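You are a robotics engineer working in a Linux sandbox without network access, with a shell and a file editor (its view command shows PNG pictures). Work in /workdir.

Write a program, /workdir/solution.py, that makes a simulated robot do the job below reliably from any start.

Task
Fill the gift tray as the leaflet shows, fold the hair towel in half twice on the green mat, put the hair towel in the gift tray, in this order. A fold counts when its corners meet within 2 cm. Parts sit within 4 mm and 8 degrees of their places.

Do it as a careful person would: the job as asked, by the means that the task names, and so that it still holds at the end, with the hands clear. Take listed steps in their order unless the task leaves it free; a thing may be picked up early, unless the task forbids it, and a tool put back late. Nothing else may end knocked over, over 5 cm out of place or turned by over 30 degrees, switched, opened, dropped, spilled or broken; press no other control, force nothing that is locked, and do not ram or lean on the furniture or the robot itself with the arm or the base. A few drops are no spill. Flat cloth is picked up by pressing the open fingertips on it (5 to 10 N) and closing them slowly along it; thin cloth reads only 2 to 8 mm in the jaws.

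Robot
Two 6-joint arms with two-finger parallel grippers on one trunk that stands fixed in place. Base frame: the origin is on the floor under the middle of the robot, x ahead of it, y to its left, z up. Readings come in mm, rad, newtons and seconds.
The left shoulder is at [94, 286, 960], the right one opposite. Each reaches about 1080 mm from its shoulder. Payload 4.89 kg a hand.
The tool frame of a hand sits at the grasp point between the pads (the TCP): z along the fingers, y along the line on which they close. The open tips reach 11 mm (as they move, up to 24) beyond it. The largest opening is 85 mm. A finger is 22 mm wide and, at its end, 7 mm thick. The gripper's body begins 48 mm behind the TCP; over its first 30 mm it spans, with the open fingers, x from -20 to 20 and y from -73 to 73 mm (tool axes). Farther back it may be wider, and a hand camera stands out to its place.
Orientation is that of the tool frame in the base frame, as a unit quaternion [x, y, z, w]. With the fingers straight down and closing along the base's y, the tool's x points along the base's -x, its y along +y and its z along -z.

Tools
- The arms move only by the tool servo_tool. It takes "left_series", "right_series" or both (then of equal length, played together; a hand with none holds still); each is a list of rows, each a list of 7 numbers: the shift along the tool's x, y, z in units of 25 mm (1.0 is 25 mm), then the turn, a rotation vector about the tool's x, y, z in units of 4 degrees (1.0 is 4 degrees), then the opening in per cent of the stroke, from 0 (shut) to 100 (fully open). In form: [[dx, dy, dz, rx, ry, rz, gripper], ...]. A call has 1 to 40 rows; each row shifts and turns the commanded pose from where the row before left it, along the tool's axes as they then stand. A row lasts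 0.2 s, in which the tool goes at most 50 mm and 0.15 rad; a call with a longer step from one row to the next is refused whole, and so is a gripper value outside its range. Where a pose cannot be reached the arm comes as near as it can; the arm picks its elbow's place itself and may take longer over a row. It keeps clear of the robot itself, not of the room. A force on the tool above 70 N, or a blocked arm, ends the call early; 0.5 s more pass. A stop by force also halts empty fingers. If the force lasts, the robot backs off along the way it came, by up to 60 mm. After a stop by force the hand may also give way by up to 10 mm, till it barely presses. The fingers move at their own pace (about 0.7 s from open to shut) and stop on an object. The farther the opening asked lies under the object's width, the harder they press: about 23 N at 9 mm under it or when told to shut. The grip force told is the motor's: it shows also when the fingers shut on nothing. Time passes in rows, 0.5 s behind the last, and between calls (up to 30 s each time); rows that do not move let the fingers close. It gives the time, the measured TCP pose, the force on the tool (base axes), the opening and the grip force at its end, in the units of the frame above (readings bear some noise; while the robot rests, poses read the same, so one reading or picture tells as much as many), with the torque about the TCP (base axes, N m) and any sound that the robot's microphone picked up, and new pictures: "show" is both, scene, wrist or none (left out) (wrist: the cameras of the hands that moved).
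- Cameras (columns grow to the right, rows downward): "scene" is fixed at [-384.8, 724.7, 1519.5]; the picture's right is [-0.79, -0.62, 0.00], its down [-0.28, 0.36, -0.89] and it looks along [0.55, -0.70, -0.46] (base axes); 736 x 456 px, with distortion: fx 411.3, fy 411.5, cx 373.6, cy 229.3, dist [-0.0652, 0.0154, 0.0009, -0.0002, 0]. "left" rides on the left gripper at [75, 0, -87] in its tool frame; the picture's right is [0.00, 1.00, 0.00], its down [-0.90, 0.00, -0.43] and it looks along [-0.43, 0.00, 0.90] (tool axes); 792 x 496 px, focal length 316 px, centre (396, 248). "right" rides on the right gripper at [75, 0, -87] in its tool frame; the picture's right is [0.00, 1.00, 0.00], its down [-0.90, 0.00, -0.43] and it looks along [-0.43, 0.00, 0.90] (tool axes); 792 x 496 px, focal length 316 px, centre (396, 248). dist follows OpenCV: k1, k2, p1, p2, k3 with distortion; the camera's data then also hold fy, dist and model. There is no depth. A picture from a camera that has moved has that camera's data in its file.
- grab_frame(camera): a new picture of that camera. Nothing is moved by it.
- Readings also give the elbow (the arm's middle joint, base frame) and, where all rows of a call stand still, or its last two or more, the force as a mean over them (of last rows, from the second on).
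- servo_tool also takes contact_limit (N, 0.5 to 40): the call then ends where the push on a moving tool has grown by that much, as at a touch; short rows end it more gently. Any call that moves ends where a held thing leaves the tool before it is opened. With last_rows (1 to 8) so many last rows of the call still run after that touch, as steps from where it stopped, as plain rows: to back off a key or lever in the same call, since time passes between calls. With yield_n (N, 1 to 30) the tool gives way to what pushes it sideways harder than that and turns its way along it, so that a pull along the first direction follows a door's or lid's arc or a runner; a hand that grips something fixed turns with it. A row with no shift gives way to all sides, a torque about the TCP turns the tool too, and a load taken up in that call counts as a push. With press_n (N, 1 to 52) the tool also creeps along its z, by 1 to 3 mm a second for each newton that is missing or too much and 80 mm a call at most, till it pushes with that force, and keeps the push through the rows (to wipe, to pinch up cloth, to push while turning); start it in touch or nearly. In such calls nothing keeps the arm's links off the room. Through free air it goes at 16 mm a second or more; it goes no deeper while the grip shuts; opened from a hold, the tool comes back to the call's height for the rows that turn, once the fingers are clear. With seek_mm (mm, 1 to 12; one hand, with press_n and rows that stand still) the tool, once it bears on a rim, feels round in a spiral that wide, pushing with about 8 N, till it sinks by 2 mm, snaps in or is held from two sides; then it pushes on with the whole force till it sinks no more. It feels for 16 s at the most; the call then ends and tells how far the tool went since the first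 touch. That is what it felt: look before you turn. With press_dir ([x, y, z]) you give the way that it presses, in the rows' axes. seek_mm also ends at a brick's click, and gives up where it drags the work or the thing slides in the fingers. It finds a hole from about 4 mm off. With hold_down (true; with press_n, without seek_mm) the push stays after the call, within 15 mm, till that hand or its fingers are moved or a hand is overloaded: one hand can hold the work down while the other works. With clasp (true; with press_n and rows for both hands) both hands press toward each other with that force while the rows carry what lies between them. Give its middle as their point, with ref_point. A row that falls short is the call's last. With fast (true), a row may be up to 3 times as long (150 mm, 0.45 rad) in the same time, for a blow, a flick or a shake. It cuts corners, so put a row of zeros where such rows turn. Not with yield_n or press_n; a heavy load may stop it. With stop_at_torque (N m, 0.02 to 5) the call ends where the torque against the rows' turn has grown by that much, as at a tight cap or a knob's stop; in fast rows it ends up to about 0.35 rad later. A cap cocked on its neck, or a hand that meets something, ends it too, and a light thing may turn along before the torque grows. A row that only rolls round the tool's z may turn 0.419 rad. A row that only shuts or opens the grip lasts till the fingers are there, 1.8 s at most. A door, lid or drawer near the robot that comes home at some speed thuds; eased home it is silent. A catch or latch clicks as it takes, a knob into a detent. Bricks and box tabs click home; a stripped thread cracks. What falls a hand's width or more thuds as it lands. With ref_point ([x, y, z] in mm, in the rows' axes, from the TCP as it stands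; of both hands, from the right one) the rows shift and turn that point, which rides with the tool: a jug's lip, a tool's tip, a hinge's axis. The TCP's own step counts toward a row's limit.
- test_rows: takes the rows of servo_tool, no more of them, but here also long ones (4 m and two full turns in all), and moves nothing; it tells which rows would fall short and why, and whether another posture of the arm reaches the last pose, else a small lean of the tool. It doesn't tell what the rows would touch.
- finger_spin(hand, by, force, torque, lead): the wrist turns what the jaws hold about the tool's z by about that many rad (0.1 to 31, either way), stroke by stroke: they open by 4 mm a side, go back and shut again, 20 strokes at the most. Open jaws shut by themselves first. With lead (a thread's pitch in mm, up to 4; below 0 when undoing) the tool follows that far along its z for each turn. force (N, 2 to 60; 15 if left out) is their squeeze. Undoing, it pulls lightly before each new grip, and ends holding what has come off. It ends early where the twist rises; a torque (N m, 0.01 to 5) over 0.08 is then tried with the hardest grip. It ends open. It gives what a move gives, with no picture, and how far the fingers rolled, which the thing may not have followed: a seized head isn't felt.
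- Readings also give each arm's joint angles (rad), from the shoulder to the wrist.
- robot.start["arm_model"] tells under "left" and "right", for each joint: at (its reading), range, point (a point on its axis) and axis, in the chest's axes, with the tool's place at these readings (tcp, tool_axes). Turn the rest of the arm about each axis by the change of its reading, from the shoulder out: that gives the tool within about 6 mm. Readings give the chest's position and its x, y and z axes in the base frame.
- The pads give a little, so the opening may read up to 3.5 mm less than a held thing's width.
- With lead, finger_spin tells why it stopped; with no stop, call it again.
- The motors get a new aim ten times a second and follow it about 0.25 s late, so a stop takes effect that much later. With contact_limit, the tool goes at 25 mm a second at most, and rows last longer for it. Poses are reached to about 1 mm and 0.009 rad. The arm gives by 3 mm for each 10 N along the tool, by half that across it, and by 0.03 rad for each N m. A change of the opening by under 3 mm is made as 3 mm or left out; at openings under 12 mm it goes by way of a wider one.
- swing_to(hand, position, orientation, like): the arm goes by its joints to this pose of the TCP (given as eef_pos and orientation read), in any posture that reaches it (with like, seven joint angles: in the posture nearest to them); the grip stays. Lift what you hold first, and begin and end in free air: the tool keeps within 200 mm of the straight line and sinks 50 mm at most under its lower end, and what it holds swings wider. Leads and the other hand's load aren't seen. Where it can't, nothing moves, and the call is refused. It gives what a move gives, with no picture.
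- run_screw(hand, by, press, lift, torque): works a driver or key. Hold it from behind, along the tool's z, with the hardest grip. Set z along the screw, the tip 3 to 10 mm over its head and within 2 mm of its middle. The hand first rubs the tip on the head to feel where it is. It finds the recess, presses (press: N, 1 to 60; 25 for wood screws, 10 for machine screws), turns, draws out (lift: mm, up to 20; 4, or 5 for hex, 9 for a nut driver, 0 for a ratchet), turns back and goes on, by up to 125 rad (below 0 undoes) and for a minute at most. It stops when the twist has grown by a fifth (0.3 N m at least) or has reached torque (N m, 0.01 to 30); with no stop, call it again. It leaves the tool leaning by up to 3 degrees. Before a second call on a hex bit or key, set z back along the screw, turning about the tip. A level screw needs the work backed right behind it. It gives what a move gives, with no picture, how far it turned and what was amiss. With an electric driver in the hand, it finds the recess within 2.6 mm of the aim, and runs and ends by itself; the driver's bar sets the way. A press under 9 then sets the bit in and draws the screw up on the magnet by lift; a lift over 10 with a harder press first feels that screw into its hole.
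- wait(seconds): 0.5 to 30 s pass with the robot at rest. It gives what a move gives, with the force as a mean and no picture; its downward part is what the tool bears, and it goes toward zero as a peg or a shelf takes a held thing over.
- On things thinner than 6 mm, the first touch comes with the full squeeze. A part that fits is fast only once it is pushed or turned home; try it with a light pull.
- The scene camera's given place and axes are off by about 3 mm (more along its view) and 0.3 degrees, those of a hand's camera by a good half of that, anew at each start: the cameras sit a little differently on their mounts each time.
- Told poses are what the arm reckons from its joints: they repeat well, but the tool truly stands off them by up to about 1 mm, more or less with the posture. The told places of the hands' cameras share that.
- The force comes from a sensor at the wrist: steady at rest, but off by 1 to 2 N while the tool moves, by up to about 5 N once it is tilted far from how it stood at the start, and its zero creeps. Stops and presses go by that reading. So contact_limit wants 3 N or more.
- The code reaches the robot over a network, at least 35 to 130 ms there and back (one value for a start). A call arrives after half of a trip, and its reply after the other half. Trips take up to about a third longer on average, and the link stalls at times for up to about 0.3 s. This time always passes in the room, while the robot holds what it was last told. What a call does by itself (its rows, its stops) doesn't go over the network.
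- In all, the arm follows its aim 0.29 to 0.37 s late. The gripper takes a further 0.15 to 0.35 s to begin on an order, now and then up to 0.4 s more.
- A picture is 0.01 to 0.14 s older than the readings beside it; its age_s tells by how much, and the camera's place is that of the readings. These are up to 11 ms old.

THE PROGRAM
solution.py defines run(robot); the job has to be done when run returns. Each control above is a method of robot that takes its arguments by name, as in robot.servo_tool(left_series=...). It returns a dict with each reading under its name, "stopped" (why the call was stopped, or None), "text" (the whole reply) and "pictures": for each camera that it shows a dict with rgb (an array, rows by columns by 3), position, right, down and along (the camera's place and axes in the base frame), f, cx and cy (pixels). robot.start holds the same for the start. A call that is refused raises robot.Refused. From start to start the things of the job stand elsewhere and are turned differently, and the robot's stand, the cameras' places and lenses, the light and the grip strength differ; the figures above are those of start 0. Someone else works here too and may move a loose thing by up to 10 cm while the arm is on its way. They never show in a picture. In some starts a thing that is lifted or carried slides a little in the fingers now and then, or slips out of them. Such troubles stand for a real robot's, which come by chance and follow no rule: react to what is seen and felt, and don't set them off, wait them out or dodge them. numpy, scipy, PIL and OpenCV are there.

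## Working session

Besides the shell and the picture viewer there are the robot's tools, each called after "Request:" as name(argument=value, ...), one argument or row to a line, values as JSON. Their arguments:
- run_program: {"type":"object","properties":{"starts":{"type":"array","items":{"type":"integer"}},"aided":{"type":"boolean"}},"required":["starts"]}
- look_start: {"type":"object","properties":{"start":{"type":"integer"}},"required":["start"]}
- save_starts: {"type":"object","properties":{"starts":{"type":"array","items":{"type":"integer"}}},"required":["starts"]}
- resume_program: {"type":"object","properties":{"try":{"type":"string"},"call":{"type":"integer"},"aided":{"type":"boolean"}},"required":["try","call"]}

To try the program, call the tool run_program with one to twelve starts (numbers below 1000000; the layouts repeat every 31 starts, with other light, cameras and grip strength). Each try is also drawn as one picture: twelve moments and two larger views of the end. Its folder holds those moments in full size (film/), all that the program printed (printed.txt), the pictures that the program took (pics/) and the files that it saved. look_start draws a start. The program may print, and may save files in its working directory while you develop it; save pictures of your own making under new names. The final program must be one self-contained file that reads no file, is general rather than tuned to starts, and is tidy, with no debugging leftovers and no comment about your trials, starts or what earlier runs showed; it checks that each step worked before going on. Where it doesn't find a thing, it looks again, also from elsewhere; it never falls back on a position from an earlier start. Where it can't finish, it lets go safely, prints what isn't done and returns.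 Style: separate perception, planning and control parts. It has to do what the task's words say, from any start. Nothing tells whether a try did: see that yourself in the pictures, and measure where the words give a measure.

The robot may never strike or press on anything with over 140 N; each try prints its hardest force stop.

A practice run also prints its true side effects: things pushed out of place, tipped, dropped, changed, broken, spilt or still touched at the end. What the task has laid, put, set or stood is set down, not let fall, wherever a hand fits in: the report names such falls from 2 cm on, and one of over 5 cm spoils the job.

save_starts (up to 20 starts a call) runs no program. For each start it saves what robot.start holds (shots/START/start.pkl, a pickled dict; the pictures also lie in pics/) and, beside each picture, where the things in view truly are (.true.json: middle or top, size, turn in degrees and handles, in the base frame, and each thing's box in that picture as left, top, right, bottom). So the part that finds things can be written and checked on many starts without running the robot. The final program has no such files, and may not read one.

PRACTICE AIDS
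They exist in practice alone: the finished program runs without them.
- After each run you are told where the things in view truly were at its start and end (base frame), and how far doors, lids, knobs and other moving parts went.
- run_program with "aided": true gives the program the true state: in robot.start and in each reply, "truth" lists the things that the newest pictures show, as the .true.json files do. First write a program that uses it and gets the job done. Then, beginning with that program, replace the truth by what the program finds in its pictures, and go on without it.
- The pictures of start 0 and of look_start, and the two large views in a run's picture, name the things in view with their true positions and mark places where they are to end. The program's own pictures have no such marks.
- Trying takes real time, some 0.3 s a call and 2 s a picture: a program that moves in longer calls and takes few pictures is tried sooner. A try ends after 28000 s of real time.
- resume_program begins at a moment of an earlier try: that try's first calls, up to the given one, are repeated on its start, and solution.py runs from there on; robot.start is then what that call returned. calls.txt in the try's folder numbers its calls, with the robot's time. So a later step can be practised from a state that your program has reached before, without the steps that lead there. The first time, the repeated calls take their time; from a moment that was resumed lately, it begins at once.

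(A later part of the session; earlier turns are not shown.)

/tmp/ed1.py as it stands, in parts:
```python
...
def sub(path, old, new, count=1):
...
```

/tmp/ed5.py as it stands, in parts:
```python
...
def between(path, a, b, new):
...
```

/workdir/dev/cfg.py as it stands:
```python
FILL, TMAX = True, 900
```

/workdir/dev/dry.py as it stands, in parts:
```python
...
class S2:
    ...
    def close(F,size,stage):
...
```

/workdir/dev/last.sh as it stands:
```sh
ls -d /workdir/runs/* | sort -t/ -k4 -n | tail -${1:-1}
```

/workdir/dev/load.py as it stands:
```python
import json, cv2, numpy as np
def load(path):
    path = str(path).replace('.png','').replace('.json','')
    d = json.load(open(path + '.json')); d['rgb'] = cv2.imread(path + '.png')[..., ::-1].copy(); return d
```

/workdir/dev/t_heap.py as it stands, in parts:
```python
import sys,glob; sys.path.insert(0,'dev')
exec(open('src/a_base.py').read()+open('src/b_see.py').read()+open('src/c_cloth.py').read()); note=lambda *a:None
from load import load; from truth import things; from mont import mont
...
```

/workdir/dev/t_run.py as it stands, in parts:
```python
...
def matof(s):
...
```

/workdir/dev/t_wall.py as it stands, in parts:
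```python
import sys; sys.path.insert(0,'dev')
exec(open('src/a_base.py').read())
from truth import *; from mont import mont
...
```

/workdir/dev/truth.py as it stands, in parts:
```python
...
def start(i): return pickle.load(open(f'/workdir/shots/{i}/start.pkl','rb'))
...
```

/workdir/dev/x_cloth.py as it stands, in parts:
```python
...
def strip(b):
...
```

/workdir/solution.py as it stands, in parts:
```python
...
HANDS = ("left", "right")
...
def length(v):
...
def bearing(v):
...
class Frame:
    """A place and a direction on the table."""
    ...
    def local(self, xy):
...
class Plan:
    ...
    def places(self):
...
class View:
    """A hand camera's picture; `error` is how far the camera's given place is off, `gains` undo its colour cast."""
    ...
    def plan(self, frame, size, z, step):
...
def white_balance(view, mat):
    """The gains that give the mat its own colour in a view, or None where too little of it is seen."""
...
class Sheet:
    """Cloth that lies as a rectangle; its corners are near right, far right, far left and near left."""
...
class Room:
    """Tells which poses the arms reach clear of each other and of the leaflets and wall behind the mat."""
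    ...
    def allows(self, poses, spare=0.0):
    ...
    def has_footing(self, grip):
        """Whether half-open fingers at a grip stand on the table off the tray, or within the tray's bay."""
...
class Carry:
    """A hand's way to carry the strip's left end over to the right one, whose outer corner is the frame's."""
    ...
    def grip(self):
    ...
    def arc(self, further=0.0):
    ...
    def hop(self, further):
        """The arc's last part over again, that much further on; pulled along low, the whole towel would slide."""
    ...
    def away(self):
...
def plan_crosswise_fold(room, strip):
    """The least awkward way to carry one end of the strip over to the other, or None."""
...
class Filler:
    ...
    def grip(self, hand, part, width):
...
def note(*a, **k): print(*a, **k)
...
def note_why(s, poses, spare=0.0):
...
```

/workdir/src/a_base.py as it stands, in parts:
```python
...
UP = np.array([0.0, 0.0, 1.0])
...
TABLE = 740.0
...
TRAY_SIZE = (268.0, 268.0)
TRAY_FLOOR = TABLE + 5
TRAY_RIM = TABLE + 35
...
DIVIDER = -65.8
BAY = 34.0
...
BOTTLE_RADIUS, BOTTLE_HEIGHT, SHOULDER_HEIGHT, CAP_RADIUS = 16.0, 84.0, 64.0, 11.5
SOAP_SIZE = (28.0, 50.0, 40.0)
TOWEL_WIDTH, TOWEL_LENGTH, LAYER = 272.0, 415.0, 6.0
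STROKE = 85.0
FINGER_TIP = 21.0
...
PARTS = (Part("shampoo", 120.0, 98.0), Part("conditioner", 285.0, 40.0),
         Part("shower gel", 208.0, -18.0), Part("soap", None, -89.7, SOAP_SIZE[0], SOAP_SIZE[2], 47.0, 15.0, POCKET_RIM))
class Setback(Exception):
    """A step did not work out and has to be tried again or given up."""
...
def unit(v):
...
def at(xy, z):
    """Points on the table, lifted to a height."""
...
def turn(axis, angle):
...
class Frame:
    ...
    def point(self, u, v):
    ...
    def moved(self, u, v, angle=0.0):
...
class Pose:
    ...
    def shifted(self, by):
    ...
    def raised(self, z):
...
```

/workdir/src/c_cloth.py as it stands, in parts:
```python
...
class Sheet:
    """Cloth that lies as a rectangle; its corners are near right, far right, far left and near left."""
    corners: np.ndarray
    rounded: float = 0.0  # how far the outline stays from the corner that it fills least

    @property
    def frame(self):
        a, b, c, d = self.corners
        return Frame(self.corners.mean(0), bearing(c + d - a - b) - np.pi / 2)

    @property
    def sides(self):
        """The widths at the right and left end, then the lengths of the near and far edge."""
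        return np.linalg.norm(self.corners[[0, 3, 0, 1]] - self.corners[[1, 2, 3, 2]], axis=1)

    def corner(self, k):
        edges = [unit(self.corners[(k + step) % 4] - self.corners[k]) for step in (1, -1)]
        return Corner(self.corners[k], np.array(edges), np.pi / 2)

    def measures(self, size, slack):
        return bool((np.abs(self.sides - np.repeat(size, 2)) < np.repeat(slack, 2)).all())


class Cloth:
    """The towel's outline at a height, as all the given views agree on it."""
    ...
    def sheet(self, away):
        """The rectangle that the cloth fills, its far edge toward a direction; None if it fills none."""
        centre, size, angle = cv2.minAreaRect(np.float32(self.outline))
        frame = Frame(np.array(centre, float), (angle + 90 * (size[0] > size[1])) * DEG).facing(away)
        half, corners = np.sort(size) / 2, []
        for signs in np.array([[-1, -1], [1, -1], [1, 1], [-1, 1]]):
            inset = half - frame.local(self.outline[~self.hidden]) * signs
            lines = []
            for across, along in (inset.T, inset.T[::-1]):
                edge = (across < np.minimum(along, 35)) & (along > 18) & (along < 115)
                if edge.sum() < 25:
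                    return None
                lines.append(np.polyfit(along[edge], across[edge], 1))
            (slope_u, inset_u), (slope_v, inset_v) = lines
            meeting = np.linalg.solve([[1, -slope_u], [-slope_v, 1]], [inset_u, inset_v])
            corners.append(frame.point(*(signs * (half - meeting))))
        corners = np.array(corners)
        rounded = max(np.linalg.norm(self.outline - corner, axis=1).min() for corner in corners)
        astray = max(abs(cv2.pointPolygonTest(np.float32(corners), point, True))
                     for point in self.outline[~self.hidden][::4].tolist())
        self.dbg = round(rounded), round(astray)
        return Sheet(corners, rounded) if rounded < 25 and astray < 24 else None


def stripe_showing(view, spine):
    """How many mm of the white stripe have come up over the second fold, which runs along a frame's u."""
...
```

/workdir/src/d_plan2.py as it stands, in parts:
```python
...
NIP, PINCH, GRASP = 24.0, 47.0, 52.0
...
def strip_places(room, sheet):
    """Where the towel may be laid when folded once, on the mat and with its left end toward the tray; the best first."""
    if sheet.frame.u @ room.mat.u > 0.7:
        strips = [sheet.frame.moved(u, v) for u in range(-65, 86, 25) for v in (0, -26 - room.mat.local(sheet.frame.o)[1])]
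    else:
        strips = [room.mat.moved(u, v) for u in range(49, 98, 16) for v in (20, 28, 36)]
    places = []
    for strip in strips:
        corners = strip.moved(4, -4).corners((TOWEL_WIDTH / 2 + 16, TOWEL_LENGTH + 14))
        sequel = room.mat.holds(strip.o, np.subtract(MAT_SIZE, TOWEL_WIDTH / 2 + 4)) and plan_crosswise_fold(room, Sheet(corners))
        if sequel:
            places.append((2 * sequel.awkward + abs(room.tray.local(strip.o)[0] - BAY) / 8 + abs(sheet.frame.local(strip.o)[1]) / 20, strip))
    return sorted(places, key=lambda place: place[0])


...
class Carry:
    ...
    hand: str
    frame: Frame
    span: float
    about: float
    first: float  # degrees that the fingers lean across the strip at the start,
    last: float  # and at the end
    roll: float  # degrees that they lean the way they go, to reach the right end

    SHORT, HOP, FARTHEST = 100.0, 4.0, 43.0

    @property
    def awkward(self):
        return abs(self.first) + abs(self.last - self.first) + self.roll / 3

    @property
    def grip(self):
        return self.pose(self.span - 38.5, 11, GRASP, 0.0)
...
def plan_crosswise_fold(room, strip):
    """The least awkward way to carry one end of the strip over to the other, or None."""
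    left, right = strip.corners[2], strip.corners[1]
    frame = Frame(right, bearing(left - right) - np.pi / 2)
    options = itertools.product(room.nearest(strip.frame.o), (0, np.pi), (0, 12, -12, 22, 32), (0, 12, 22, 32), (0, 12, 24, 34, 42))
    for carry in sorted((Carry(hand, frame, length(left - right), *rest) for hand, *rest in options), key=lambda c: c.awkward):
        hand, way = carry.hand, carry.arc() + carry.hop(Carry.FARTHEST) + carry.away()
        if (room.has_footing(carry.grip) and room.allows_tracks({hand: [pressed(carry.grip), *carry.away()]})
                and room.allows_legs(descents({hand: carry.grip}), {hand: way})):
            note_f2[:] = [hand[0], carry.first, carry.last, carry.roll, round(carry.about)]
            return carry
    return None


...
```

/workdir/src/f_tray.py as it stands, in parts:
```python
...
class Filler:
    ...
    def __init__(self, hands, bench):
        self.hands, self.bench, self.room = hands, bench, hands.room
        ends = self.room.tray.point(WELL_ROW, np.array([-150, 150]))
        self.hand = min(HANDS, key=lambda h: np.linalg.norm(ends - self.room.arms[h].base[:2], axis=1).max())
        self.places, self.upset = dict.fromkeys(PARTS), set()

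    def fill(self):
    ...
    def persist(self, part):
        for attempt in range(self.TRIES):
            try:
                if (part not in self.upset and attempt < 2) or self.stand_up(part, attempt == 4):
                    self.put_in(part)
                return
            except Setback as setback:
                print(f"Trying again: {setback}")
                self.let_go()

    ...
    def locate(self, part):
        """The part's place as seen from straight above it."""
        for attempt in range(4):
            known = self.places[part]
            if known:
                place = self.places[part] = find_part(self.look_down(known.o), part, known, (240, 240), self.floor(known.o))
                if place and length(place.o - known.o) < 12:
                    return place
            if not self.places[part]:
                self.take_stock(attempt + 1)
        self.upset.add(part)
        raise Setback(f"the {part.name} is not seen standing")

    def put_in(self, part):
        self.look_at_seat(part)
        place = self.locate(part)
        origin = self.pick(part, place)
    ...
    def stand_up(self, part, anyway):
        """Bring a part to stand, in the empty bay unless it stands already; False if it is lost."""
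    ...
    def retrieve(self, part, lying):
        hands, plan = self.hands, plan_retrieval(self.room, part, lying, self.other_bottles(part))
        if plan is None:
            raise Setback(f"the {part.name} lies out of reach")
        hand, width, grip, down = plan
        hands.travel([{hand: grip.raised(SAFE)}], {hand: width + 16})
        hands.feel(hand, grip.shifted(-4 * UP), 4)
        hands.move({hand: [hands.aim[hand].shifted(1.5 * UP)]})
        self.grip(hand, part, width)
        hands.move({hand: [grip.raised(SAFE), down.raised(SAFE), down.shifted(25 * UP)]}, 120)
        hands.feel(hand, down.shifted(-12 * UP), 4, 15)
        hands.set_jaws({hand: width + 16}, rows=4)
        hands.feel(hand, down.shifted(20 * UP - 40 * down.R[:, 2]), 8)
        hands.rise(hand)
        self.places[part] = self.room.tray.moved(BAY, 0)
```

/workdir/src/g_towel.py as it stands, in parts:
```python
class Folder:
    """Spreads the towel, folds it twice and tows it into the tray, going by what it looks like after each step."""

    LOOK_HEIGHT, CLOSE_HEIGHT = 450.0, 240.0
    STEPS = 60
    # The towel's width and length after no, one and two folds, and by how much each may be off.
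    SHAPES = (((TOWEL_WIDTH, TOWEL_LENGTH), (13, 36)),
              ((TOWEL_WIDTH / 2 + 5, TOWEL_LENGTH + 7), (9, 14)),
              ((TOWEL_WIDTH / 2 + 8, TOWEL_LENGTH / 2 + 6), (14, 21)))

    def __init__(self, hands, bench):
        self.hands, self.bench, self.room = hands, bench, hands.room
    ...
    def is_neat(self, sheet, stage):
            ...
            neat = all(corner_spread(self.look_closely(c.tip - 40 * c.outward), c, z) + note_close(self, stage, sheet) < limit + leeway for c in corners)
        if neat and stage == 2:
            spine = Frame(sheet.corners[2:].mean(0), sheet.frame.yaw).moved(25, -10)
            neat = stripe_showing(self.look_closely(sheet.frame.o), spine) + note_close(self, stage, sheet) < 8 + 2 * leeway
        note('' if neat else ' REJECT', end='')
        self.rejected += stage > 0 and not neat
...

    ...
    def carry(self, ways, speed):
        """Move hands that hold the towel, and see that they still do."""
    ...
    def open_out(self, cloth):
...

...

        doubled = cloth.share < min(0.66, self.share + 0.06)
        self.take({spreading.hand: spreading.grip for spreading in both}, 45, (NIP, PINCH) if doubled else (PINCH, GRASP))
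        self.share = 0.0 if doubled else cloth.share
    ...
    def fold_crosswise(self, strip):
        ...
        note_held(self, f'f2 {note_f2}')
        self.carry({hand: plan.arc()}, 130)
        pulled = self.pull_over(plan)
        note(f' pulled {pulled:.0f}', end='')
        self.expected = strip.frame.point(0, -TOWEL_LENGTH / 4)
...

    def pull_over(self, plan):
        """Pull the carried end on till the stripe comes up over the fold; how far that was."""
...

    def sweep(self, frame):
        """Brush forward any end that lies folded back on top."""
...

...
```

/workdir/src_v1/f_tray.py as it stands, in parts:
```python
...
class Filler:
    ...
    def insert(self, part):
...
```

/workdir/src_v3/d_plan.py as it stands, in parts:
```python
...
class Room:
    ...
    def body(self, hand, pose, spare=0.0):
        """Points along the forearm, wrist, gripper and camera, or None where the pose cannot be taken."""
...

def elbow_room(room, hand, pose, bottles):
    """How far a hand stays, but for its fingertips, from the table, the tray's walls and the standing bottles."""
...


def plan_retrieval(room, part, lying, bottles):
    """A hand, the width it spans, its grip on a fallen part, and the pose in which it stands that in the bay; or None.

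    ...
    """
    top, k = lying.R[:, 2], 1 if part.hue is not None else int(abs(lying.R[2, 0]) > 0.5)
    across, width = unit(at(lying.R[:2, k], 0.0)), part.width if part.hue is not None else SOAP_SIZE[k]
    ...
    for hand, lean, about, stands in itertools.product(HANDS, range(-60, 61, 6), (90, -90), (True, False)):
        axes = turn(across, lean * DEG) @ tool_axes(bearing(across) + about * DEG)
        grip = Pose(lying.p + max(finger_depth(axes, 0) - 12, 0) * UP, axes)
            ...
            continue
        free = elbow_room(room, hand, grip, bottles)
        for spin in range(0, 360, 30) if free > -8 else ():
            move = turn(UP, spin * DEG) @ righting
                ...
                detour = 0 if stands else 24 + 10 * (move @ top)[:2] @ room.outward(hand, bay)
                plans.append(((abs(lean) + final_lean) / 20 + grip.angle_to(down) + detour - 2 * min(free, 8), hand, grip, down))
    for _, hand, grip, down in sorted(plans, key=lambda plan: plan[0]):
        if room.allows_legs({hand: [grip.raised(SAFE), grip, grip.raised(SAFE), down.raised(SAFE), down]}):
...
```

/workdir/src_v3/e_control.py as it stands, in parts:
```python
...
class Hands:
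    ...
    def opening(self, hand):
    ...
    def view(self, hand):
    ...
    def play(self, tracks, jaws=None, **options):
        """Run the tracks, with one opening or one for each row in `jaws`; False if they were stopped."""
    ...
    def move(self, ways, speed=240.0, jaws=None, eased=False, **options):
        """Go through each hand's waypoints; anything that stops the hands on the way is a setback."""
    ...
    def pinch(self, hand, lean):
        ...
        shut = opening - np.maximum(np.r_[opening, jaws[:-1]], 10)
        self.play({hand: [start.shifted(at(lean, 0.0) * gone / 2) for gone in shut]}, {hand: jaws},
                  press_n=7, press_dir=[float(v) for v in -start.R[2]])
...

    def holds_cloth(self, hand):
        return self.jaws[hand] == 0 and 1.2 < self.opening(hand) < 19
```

```bash
cd /workdir
head -c 1800 runs/053_start835/printed.txt; echo; echo ======; grep -n -i "force on the tool" runs/053_start825/calls.txt | cut -c1-600; head -3 runs/053_start825/calls.txt | cut -c1-300; head -5 runs/053_start826/printed.txt | cut -c1-400;  head -4 runs/053_start813/printed.txt | cut -c1-300
```

```text
 EARLY shampoo 22.5 [-1. -0.  0.] NoneTrying again: the shampoo does not go into its place
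 0 [-201.0, 119.0] near 2 ([0, 1, 0], 0)
 sham [0.8, -0.8] cond [0.5, 0.5] EARLY shower gel 18.7 [-1. -0.  1.] [-0.   1.5] SEEK [ 0.5 -0.2 18.3] time: 134.6
left_eef_pos: [734.4, 215.2, 823.3]
left_orientation: [0.711, 0.703, -0.001, 0.003]
left_wrist_force: [0.6, -3.6, 4.6]
left_mean force: [-1.64, -0.5 show [0.8, -0.8] STOP persist:1441>put_in:1511>set_down:1553>move:1279 stopped in row 9 (left hand): the held thing left the tool; the comman {'l': ([717, 144, 840], [-1.0, 0.0, -1.0]), 'r': ([481, -461, 1080], [-0.0, 1.0, 0.0])}
Trying again: stopped in row 9 (left hand): the held thing left the tool; the commanded pose is now the measured one
 fallen 0.81 0 [-150.0, -84.0] near 3 ([1, 1, 2], 0)
Trying again: the soap is not in the jaws
 fallen 0.84 0 [-150.0, -84.0] near 3 ([2, 1, 2], 0)
Trying again: the soap is not in the jaws
 fallen 0.82 0 [-150.0, -84.0] near 3 ([2, 1, 2], 0)
Trying again: the soap is not in the jaws
 fallen 0.83 0 [-151.0, -84.0] near 3 ([2, 1, 2], 0)
 [l lean 0>0 free 21]Trying again: the soap is not in the jaws
 fallen 0.84 0 [-150.0, -84.0] near 3 ([1, 1, 2], 0)
Trying again: the soap is not in the jaws
 fallen 0.83 0 [-151.0, -84.0] near 3 ([1, 1, 2], 0)
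Trying again: the soap is not in the jaws
 fallen 0.85 0 [-150.0, -84.0] near 3 ([1, 1, 2], 0)
Trying again: the soap is not in the jaws
 fallen 0.82 0 [-151.0, -84.0] near 2 ([2, 2, 2], 0)
Trying again: the soap is not in the jaws
 fallen 0.83 0 [-151.0, -85.0] near 3 ([2, 1, 2], 0)
Trying again: the soap is not in the jaws
 fallen 0.81 0 [-150.0, -85.0] near 2 ([2, 1, 2], 0)
Trying again: the soap is not in the jaws
 fallen 0.82 0 [-150.0, -84.0] near 3 ([1, 0, 2], 0)
 [l lean 0>0 free 21]Trying agai
======
1 1.8 s servo_tool
2 1.9 s grab_frame
3 2.0 s grab_frame
 sham [0.3, -0.1] cond [1.1, 0.1] show [1.3, -0.7]Trying again: the soap is not in the jaws
 fallen 0.78 0 [-195.0, -89.0] near 4 ([0, 0, 2], 0)
 soap [0.9, -1.9]t153 a0.36  
  open+1 [(3,30),(1,34)] [4.3, 4.8]; STOP step:1694>open_out:1790>carry:1755>move:1279 stopped in row 16 (right hand): the held thing left the tool; the comm {'l': ([686, -192, 1080], [1.0, -1.0, 1.0]), 'r': ([870, -375, 1082], [1.0, 1.0, -1.0])}
Trying again: stopped in row 16 (right hand): the held thing left the tool; the commanded pose is now the measured one
 STOCK show None sham [-0.3, 0.5] cond [-0.8, -0.6] show [0.8, 0.3] soap [0.2, 1.5]t121 a0.35  
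  MISS r 0.0 [4.8];  open-1 [(3,32),(1,31)] [4.8, 6.5]; STOP step:1694>open_out:1790>carry:1755>move:1279 stopped in row 11 (right hand): the held thing left the tool; the comm {'l': ([722, -7, 1028], [0.0, 1.0, -1.0]), 'r': ([784, -221, 1024], [-1.0, 0.0, -0.0])}
Trying again: stopped in row 11 (right hand): the held thing left the tool; the commanded pose is now the measured one
t187 a0.42  
```

```bash
cd /workdir && sed -n 1,125p runs/053_start835/calls.txt | cut -c1-110 | paste - - - | column -t | head -50; ls runs/053_start835/pics | head -80 | tr '\n' ' '; cat dev/pics.sh dev/crop.py
```

```text
000_left.json 000_left.png 000_right.json 000_right.png 000_scene.json 000_scene.png 002_left.json 002_left.png 003_right.json 003_right.png 006_left.json 006_left.png 008_left.json 008_left.png 011_left.json 011_left.png 013_left.json 013_left.png 015_left.json 015_left.png 017_left.json 017_left.png 027_left.json 027_left.png 039_left.json 039_left.png 041_left.json 041_left.png 043_left.json 043_left.png 046_left.json 046_left.png 048_left.json 048_left.png 050_left.json 050_left.png 053_left.json 053_left.png 055_left.json 055_left.png 066_left.json 066_left.png 069_left.json 069_left.png 071_left.json 071_left.png 073_left.json 073_left.png 086_left.json 086_left.png 088_left.json 088_left.png 091_left.json 091_left.png 093_left.json 093_left.png 103_left.json 103_left.png 109_left.json 109_left.png 111_left.json 111_left.png 114_left.json 114_left.png 116_left.json 116_left.png 125_left.json 125_left.png 128_left.json 128_left.png 130_left.json 130_left.png 132_left.json 132_left.png 134_left.json 134_left.png 136_left.json 136_left.png 139_left.json 139_left.png # usage: pics.sh cols scale [rundir]
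cd /workdir; date; d=${3:-$(bash dev/last.sh)}; python3 dev/mont.py view/a.png $1 $2 $(ls $d/pics/*.png | grep -v 000_)
import sys,cv2; sys.path.insert(0,'/workdir/dev'); from mont import mont
cols,scale=int(sys.argv[1]),float(sys.argv[2]); x0,y0,x1,y1=map(int,sys.argv[3].split(',')); fs=sys.argv[4:]
mont([cv2.imread(f)[y0:y1,x0:x1] for f in fs],'/workdir/view/a.png',cols,scale,[f.replace('/pics/','/').replace('.png','').replace('runs/','').replace('start','')[-20:] for f in fs])bash: column: command not found
```

```bash
cd /workdir && rm -f view/a.png && p=runs/053_start835/pics; python3 dev/crop.py 4 0.5 0,0,792,496 $p/{017,027,041,103,109,111,114,116,125,128,130,139}_left.png; sed -n 14,130p runs/053_start835/calls.txt | awk '{printf "%s:%s:%s ", $1,$2,substr($4,1,1)}'
```

```text
14:19.0:s 15:19.1:g 16:20.0:s 17:22.3:s 18:25.0:s 19:27.7:s 20:30.2:s 21:31.3:s 22:32.5:s 23:32.5:g 24:35.2:s 25:38.1:s 26:39.2:s 27:40.4:s 28:41.4:s 29:43.1:s 30:44.4:s 31:47.6:s 32:47.6:g 33:50.1:s 34:50.2:g 35:52.2:s 36:52.3:g 37:53.9:s 38:54.0:g 39:55.5:s 40:55.5:g 41:58.5:s 42:58.5:g 43:60.0:s 44:60.0:g 45:61.4:s 46:61.4:g 47:62.4:s 48:64.6:s 49:67.1:s 50:69.8:s 51:73.5:s 52:74.9:s 53:76.4:s 54:77.5:s 55:77.5:g 56:78.7:s 57:78.7:g 58:80.2:s 59:80.2:g 60:81.6:s 61:81.6:g 62:82.5:s 63:84.8:s 64:87.5:s 65:90.2:s 66:93.0:s 67:94.9:s 68:96.6:s 69:98.1:s 70:99.3:s 71:99.3:g 72:100.5:s 73:100.5:g 74:102.1:s 75:102.1:g 76:103.5:s 77:103.5:g 78:104.5:s 79:106.8:s 80:109.5:s 81:112.1:s 82:114.9:s 83:116.0:s 84:117.1:s 85:117.2:g 86:134.6:s 87:136.7:s 88:138.0:s 89:139.4:s 90:139.4:g 91:140.6:s 92:140.6:g 93:142.2:s 94:142.2:g 95:143.6:s 96:143.7:g 97:144.6:s 98:146.9:s 99:149.3:s 100:151.4:s 101:153.3:s 102:154.6:s 103:157.8:s 104:157.8:g 105:160.2:s 106:160.2:g 107:162.2:s 108:162.2:g 109:163.8:s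 110:163.8:g 111:165.3:s 112:165.3:g 113:168.2:s 114:168.2:g 115:169.6:s 116:169.6:g 117:171.0:s 118:171.0:g 119:172.0:s 120:174.3:s 121:186.2:s 122:187.9:s 123:189.6:s 124:192.7:s 125:192.7:g 126:195.1:s 127:195.2:g 128:197.2:s 129:197.2:g 130:198.7:s 
```

View /workdir/view/a.png

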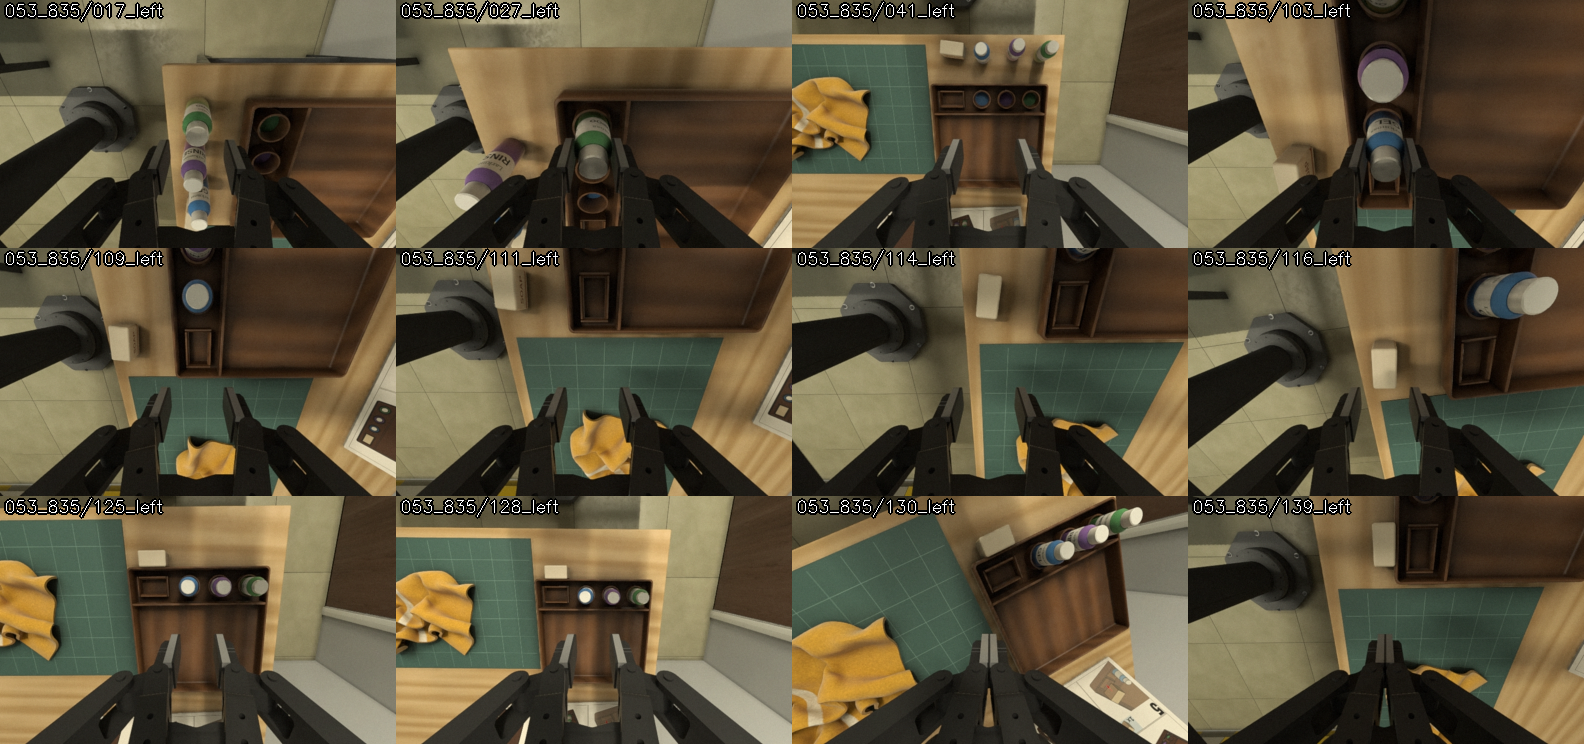

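```bash
cd /workdir && cat dev/t_run.py; rm -f view/a.png; python3 dev/t_run.py runs/053_start823 runs/053_start835 2>&1 | tail -5
```

```text
"""top views with detection for the inspections of runs: t_run.py [-s scale] [-c cols] RUN[:first[:last]] ..."""
import sys,glob,re; sys.path.insert(0,'dev')
exec(open('solution.py').read()); note=lambda *a,**k:None
from load import load; from truth import things; from mont import mont
def draw(v,M,C,size=(480,640),step=1.6,away=None):
    P=v.plan(M,size,MAT_TOP+5,step); im=np.clip(P.rgb*P.seen[...,None],0,255).astype(np.uint8)[::-1,::-1,::-1].copy()
    px=lambda p:((np.array(size[::-1])/2-M.local(p)[...,::-1])/step).round().astype(np.int32)
    if not C.found: return im
    cv2.polylines(im,[px(C.outline)],True,(0,0,255),1)
    for c in C.tips():
        for e in c.edges: cv2.line(im,tuple(px(c.tip)),tuple(px(c.tip+30*e)),(255,0,0),2)
        cv2.putText(im,str(round(c.angle/DEG)),tuple(px(c.tip+14*c.outward)-[8,-4]),0,0.4,(255,255,255),1)
    S=C.sheet(M.u)
    for k,(a,b) in enumerate(corner_pairs(C,M,[],[])[:1]): cv2.line(im,tuple(px(a.tip)),tuple(px(b.tip)),(255,0,255),1); cv2.putText(im,f'{C.stripe_between(a.tip,b.tip):.2f} {length(a.tip-b.tip):.0f}',(200,16),0,0.5,(255,255,255),1)
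    if S: cv2.polylines(im,[px(S.corners)],True,(0,255,0),1)
    return im
def matof(s):
    m=things(s%31).get('green mat') or dict(top=[855,175],yaw=0); return Frame(np.array(m['top'][:2],float),m['yaw']*DEG+np.pi/2)
def looks(run):
    r=glob.glob(f'runs/{run}')[0]; M=matof(int(r.split('start')[1])); W=plan_place(M); out=[]
    for f in sorted(glob.glob(r+'/pics/*[tl].json')):
        d=load(f)
        if d['position'][2]>TABLE+420 and d['position'][2]<TABLE+530 and abs(wrap(bearing(d['right'])-W.yaw-np.pi/2))<.1 and int(f.split('/')[-1][:3])>9: out.append((f,d))
    return M,W,out
if __name__=='__main__':
    a=sys.argv[1:]; o=dict(s=1.0,c=4)
    while a[0][0]=='-': o[a[0][1]]=float(a[1]); a=a[2:]
    ims=[];L=[]
    for spec in a:
        run,*rng=spec.split(':'); M,W,out=looks(run)
        for f,d in out[slice(*(int(x) if x else None for x in rng+['']))] if rng else out:
            v=View(d,0,0,white_balance(View(d,0),M)); C=Cloth([v],M,M.moved(55,390)); ims.append(draw(v,W if M.local(C.centre)[1]<250 else M.moved(55,390),C)); L.append(run[-3:]+' '+f.split('/')[-1][:3])
    mont(ims,'view/a.png',int(o['c']),o['s'],L)
                                      ~~~~~^^^^^
  File "/workdir/dev/t_run.py", line 20, in looks
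    r=glob.glob(f'runs/{run}')[0]; M=matof(int(r.split('start')[1])); W=plan_place(M); out=[]
      ~~~~~~~~~~~~~~~~~~~~~~~~^^^
IndexError: list index out of range
```

```bash
cd /workdir && rm -f view/a.png; python3 dev/t_run.py -c 4 053_start823:3:9 053_start835:-2 053_start826:5:6 053_start826:-5:-1 2>&1 | tail -5; ls view/a.png
```

```text
view/a.png
```

View /workdir/view/a.png

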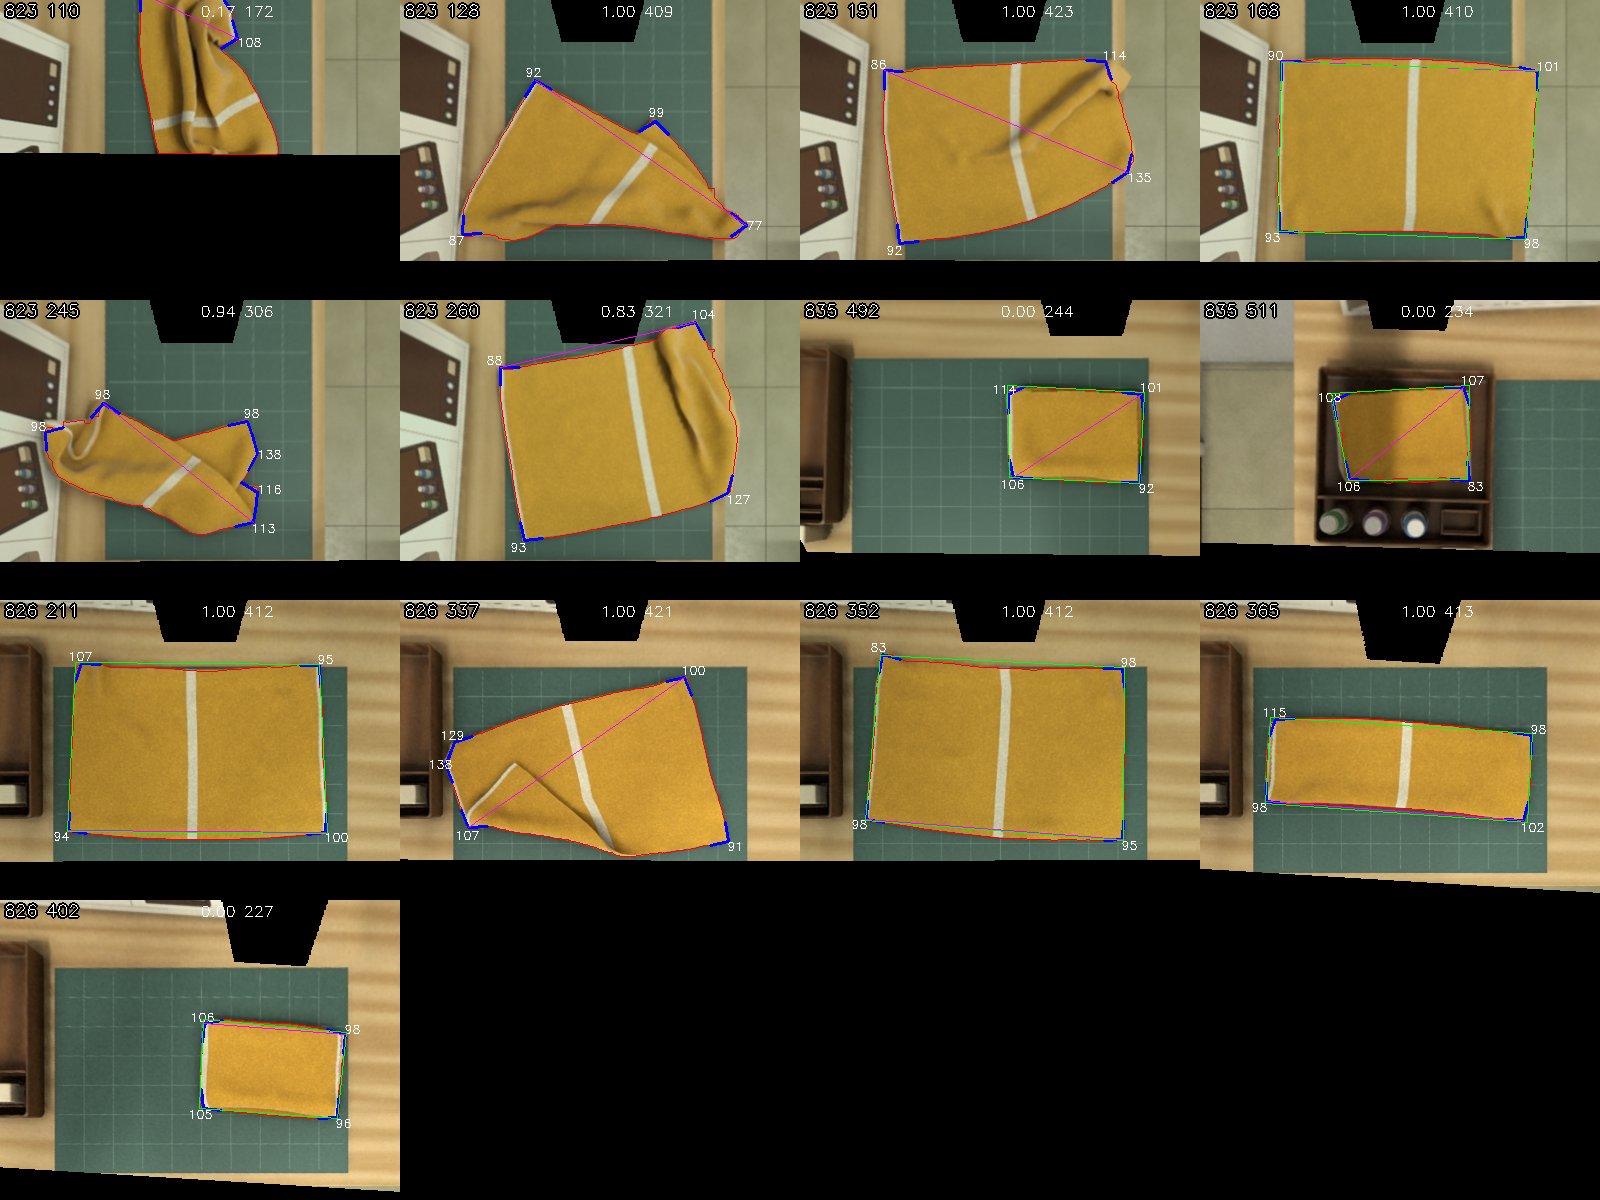

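```bash
cd /workdir && cat > dev/t_f2.py <<'EOF'
import sys,pickle,glob; sys.path.insert(0,'dev')
exec(open('solution.py').read())
for run,k in (('053_start809',0),('053_start809',5),('053_start823',0),('053_start823',2),('052_start778',0)):
    st,pics,c,err,gains,R,mat,tray,corners=pickle.load(open(f'runs/{run}/close.pkl','rb'))[k]
    room=Room(pickle.load(open(f"shots/{int(run[-3:])%31}/start.pkl",'rb'))); room.mat=Frame(**mat); room.tray=Frame(**tray); room.filled=True
    S=Sheet(corners); p=plan_crosswise_fold(room,S)
    print(run,k,room.mat.local(corners).round().tolist(),room.mat.local(room.tray.o).round(),p and (p.hand,p.first,p.last,p.roll,p.about))
    if p is None:
        left,right=corners[2],corners[1]; frame=Frame(right,bearing(left-right)-np.pi/2)
        for h in HANDS:
          for about in (0,np.pi):
            c=Carry(h,frame,length(left-right),about,0,0,34); print('  ',h,about,room.has_footing(c.grip),room.tray.local(c.grip.p).round(),[note_why(room,{h:q},4)[:40] for q in [c.grip,*c.arc(),*c.hop(43),*c.away()] if not room.allows({h:q},4)][:3])
EOF
python3 dev/t_f2.py; ls runs/053_start823/pics | grep png | sed -n '38,50p' | tr '\n' ' '
```

```text
053_start809 0 [[16.0, -172.0], [159.0, -174.0], [157.0, 251.0], [19.0, 253.0]] [ 57. 386.] ('left', 0, 0, 24, 0)
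053_start809 5 [[14.0, -169.0], [155.0, -175.0], [159.0, 252.0], [17.0, 253.0]] [ 57. 387.] None
   left 0 False [  67. -173.] []
   left 3.141592653589793 False [  67. -173.] []
   right 0 False [  67. -173.] ['r[639, 302, 772] reach', 'r[644, 302, 796] reach', 'r[658, 302, 819] reach']
   right 3.141592653589793 False [  67. -173.] ['r[639, 302, 772] reach', 'r[644, 302, 796] reach', 'r[658, 302, 819] reach']
053_start823 0 [[16.0, -172.0], [157.0, -178.0], [155.0, 253.0], [18.0, 250.0]] [ 57. 388.] None
   left 0 False [  65. -174.] []
   left 3.141592653589793 False [  65. -174.] []
   right 0 False [  65. -174.] ['r[747, 201, 867] reach', 'r[785, 201, 874] reach', 'r[822, 202, 873] reach']
   right 3.141592653589793 False [  65. -174.] ['r[747, 201, 867] reach', 'r[785, 201, 874] reach', 'r[822, 202, 873] reach']
053_start823 2 [[17.0, -172.0], [159.0, -176.0], [152.0, 252.0], [15.0, 251.0]] [ 57. 388.] ('left', 0, 0, 24, 0)
052_start778 0 [[11.0, -170.0], [152.0, -179.0], [152.0, 248.0], [19.0, 250.0]] [ 54. 388.] ('left', 0, 0, 24, 0)
213_left.png 220_left.png 245_left.png 260_left.png 276_left.png 289_left.png 291_left.png 293_left.png 298_left.png 300_left.png 303_left.png 305_left.png 307_left.png 
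```

```bash
cd /workdir && ls runs/053_start823/film; awk '$2>325 && $2<430 {printf "%s:%s:%s ", $1,$2,substr($4,1,1)}' runs/053_start823/calls.txt; ls runs/053_start823
```

```text
00_0s.png
01_26s.png
02_61s.png
03_87s.png
04_114s.png
05_172s.png
06_221s.png
07_316s.png
08_390s.png
09_494s.png
10_681s.png
11_730s.png
147:327.7:s 148:327.8:g 149:330.1:s 150:330.2:g 151:333.1:s 152:333.1:g 153:346.2:s 154:348.6:s 155:351.3:s 156:352.4:s 157:366.2:s 158:369.3:s 159:370.4:s 160:372.0:s 161:374.0:s 162:382.7:s 163:384.4:s 164:385.5:s 165:386.5:s 166:388.0:s 167:389.0:s 168:390.4:s 169:392.1:s 170:395.8:s 171:398.7:s 172:400.6:s 173:405.2:s 174:408.4:s 175:408.5:g 176:415.4:s 177:418.6:s 178:421.2:s 179:422.9:s 180:426.1:s 181:426.2:g calls.txt
close.pkl
film
film.png
pics
printed.txt
solution.py
```

View /workdir/runs/053_start823/film/08_390s.png

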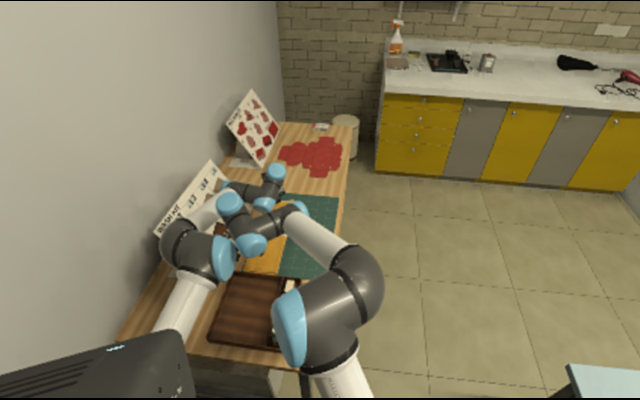

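```bash
cd /workdir && cat > /tmp/ed8.py <<'EOF'
exec(open('/tmp/ed5.py').read().split("P='src/b_see")[0])
P='src/a_base.py'
sub(P, "TOWEL_WIDTH, TOWEL_LENGTH, LAYER = 272.0, 415.0, 6.0\n", "TOWEL_WIDTH, TOWEL_LENGTH = 272.0, 415.0\nSTRIPE = 16.0  # the white stripe's width; it begins at the towel's middle, on the side away from the white hem\n")
P='src/c_cloth.py'
sub(P, '''    rounded: float = 0.0  # how far the outline stays from the corner that it fills least
''', '''    rounded: float = 0.0  # how far the outline stays from the corner that it fills least
    hem_left: bool = False
''')
sub(P, '''        return Sheet(corners, rounded) if rounded < 25 and astray < 24 else None
''', '''        along = frame.local(self.white)[:, 1]
        hem_left = np.sign(along[np.abs(along) > half[1] - 20]).sum() > np.sign(along[np.abs(along) < 30]).sum()
        self.dbg += int(np.sign(along[np.abs(along) > half[1] - 20]).sum()), int(np.sign(along[np.abs(along) < 30]).sum())
        return Sheet(corners, rounded, hem_left) if rounded < 25 and astray < 24 else None
''')
P='src/d_plan.py'
between(P, '''def elbow_room(''', '''def plan_retrieval(''', '''def wall_distance(tray, points):
    """How far points are from the tray's outer walls and its divider."""
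    local = tray.local(points)
    outside = (np.abs(local) - np.array(TRAY_SIZE) / 2 + 2).max(-1)
    across = np.minimum(np.abs(outside), np.maximum(np.abs(local[..., 0] - DIVIDER), outside))
    return np.hypot(across, np.maximum(points[..., 2] - TRAY_RIM, 0)) - 2


def jaw_room(tray, grip, opening):
    """How far the open fingers at a grip, and the space between them, stay from the tray's walls."""
    points = itertools.product((-11, 0, 11), np.linspace(-1, 1, 25) * (opening / 2 + 8), (0, 18))
    return float(wall_distance(tray, grip.p + np.array(list(points)) @ grip.R.T).min())


def elbow_room(room, hand, pose, bottles):
    """How far a hand stays, but for its fingertips, from the table, the tray's walls and the standing bottles."""
    points = room.body(hand, pose)[:-1]
    poles = np.maximum(np.linalg.norm(points[:, :, None, :2] - np.reshape(bottles, (-1, 2)), axis=-1) - BOTTLE_RADIUS, 0)
    to_bottles = np.hypot(poles.min(-1, initial=np.inf), np.maximum(points[..., 2] - TRAY_FLOOR - BOTTLE_HEIGHT, 0))
    gaps = to_bottles, wall_distance(room.tray, points) + 2, points[..., 2] - TABLE
    return float((np.min(gaps, axis=0) - room.RADII[:-1, None]).min())


''')
between(P, '''    top, k = lying.R[:, 2]''', '''        axes = turn(across, lean''', '''    top, bay, plans = lying.R[:, 2], room.tray.point(BAY, 0), []
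    spans = [(unit(at(lying.R[:2, k], 0.0)), width) for k, width in enumerate(SOAP_SIZE[:2] if part.hue is None else [None, part.width])
             if width and abs(lying.R[2, k]) < 0.5]
    levelling = turn(np.cross(UP, top), np.arcsin(top[2])) if top[2] < 0.9 else np.eye(3)
    for (across, width), hand, lean, about, stands in itertools.product(spans, HANDS, range(-60, 61, 6), (90, -90), (True, False)):
''')
sub(P, "        free = elbow_room(room, hand, grip, bottles)\n", "        free = min(elbow_room(room, hand, grip, bottles), 3 * jaw_room(room.tray, grip, width + 16))\n")
sub(P, "- 2 * min(free, 8), hand, grip, down))", "- 2 * min(free, 8), hand, width, grip, down))")
sub(P, "    for _, hand, grip, down in sorted(plans", "    for _, hand, width, grip, down in sorted(plans")
P='src/f_tray.py'
sub(P, '''        self.places, self.upset = dict.fromkeys(PARTS), set()
''', '''        self.places = dict.fromkeys(PARTS)
        self.upset = set()  # parts that may have fallen over
        self.cramped = set()  # parts that have to be moved into the open before they can be gripped as usual
''')
sub(P, "self.stand_up(part, attempt == 4)", "self.stand_up(part, attempt == 4 or part in self.cramped)")
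sub(P, '''        self.upset.add(part)
        hands.move({hand: [above.raised(height + 40)]})
''', '''        self.upset.add(part)
        if jaw_room(self.room.tray, above.raised(height), opening) < 0:
            self.cramped.add(part)
            raise Setback(f"the {part.name} stands too near the tray's wall")
        hands.move({hand: [above.raised(height + 40)]})
''')
sub(P, '''        self.places[part] = self.room.tray.moved(BAY, 0)
''', '''        self.places[part] = self.room.tray.moved(BAY, 0)
        self.cramped.discard(part)
''')
P='src/e_control.py'
between(P, '''        self.play({hand: [start.shifted(at(lean''', '''    def holds_cloth''', '''        shut_fully = self.play({hand: [start.shifted(at(lean, 0.0) * gone / 2) for gone in shut]}, {hand: jaws},
                               press_n=7, press_dir=[float(v) for v in -start.R[2]])
        return shut_fully and self.holds_cloth(hand) and self.opening(hand) > 2.8

''')
P='src/d_plan2.py'
sub(P, "for v in (20, 28, 36)]", "for v in (16, 24, 31)]")
sub(P, "corners = strip.moved(4, -4).corners((TOWEL_WIDTH / 2 + 16, TOWEL_LENGTH + 14))", "corners = strip.moved(4, 0).corners((TOWEL_WIDTH / 2 + 16, TOWEL_LENGTH + 20))")
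sub(P, "SHORT, HOP, FARTHEST = 100.0, 4.0, 43.0", "SHORT, HOP, FARTHEST = 104.0, 4.0, 44.0")
sub(P, "carry.hop(Carry.FARTHEST)", "carry.hop(Carry.FARTHEST + 2 * STRIPE)")
P='src/g_towel.py'
sub(P, "TOWEL_LENGTH / 2 + 6), (14, 21)))", "TOWEL_LENGTH / 2 + 4), (16, 28)))")
between(P, '''        if neat and stage == 2:''', '''        note('' if neat''', '')
sub(P, "(NIP, PINCH) if doubled", "(NIP, NIP + 4, PINCH) if doubled")
sub(P, '''        self.carry({hand: plan.arc()}, 130)
        pulled = self.pull_over(plan)
''', '''        pulled = self.pull_over(plan, 2 * STRIPE * strip.hem_left)
''')
between(P, '''    def pull_over(self, plan):''', '''    def sweep(self''', '''    def pull_over(self, plan, late):
        """Carry the held end over, and pull it on till the ends meet; how far that was.

        The stripe comes up over the fold just as they do, or so much later where it lies beyond the middle.
        """
        hand, spine = plan.hand, plan.frame.moved(-40, 205)
        for pulled in late + np.arange(0, plan.FARTHEST, plan.HOP):
            self.carry({hand: plan.arc(pulled) if pulled == late else plan.hop(pulled)}, 130 if pulled == late else 100)
            showing = stripe_showing(self.hands.view(hand), spine)
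            if showing > 1.1:
                goal = pulled - late + np.interp(showing, (1.1, 2.5, 4.5), (4.5, 3, 0))
                if late:
                    self.carry({hand: plan.arc(pulled)[:1:-1] + plan.arc(goal - plan.HOP)[3:]}, 130)
                if goal != pulled:
                    self.carry({hand: plan.hop(goal)}, 100)
                return goal
        self.stage = 0
        self.carry({hand: plan.arc()[::-1] + [plan.grip.shifted(10 * UP)]}, 130)
        raise Setback("the stripe did not come up over the fold")

''')
EOF
python3 /tmp/ed8.py && bash dev/b.sh dev/cfg.py dev/x2.py && grep -n LAYER solution.py; cat > dev/t_hem.py <<'EOF'
import sys; sys.path.insert(0,'dev')
from t_run import *
for run in sorted(glob.glob('runs/05[23]*')):
    r=glob.glob(run)[0]; M=matof(int(r.split('start')[1])); o=[]
    for f in sorted(glob.glob(r+'/pics/*[tl].json')):
        d=load(f)
        if d['position'][2]>TABLE+420 and int(f.split('/')[-1][:3])>100:
            C=Cloth([View(d,0,0,white_balance(View(d,0),M))],M,M.moved(55,390))
            if 0.48<C.share<0.56:
                S=C.sheet(M.u)
                if S and S.measures(*Folder.SHAPES[1]): o.append((f.split('/')[-1][:3],C.dbg[2:],int(S.hem_left)))
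    print(run[-3:],o,flush=True)
EOF
python3 dev/t_hem.py
```

```text
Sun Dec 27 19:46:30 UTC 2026
776 []
778 [('221', (-333, 573), 0), ('241', (-326, 500), 0)]
779 [('163', (-342, 807), 0)]
780 [('163', (-322, 509), 0)]
782 [('166', (604, -898), 1), ('253', (613, -915), 1), ('286', (580, -919), 1)]
783 [('147', (-312, 575), 0), ('322', (-307, 650), 0)]
784 [('217', (-318, 705), 0), ('337', (656, -1010), 1)]
787 [('146', (-345, 687), 0)]
789 []
792 []
795 [('182', (-347, 770), 0)]
803 [('162', (-342, 857), 0), ('259', (-354, 771), 0)]
784 [('179', (-305, 560), 0)]
789 [('222', (-315, 315), 0)]
809 [('227', (-419, 778), 0), ('344', (-387, 612), 0)]
811 [('163', (-313, 605), 0)]
813 [('232', (569, -889), 1), ('388', (-292, 693), 0)]
816 [('179', (-365, 760), 0)]
819 [('151', (-363, 790), 0)]
823 [('182', (-388, 367), 0), ('213', (-368, 237), 0), ('289', (-386, 585), 0)]
825 [('170', (-332, 635), 0)]
826 [('224', (-329, 633), 0), ('365', (501, -918), 1)]
829 [('149', (-363, 585), 0), ('286', (584, -935), 1)]
835 [('477', (-339, 722), 0)]
```

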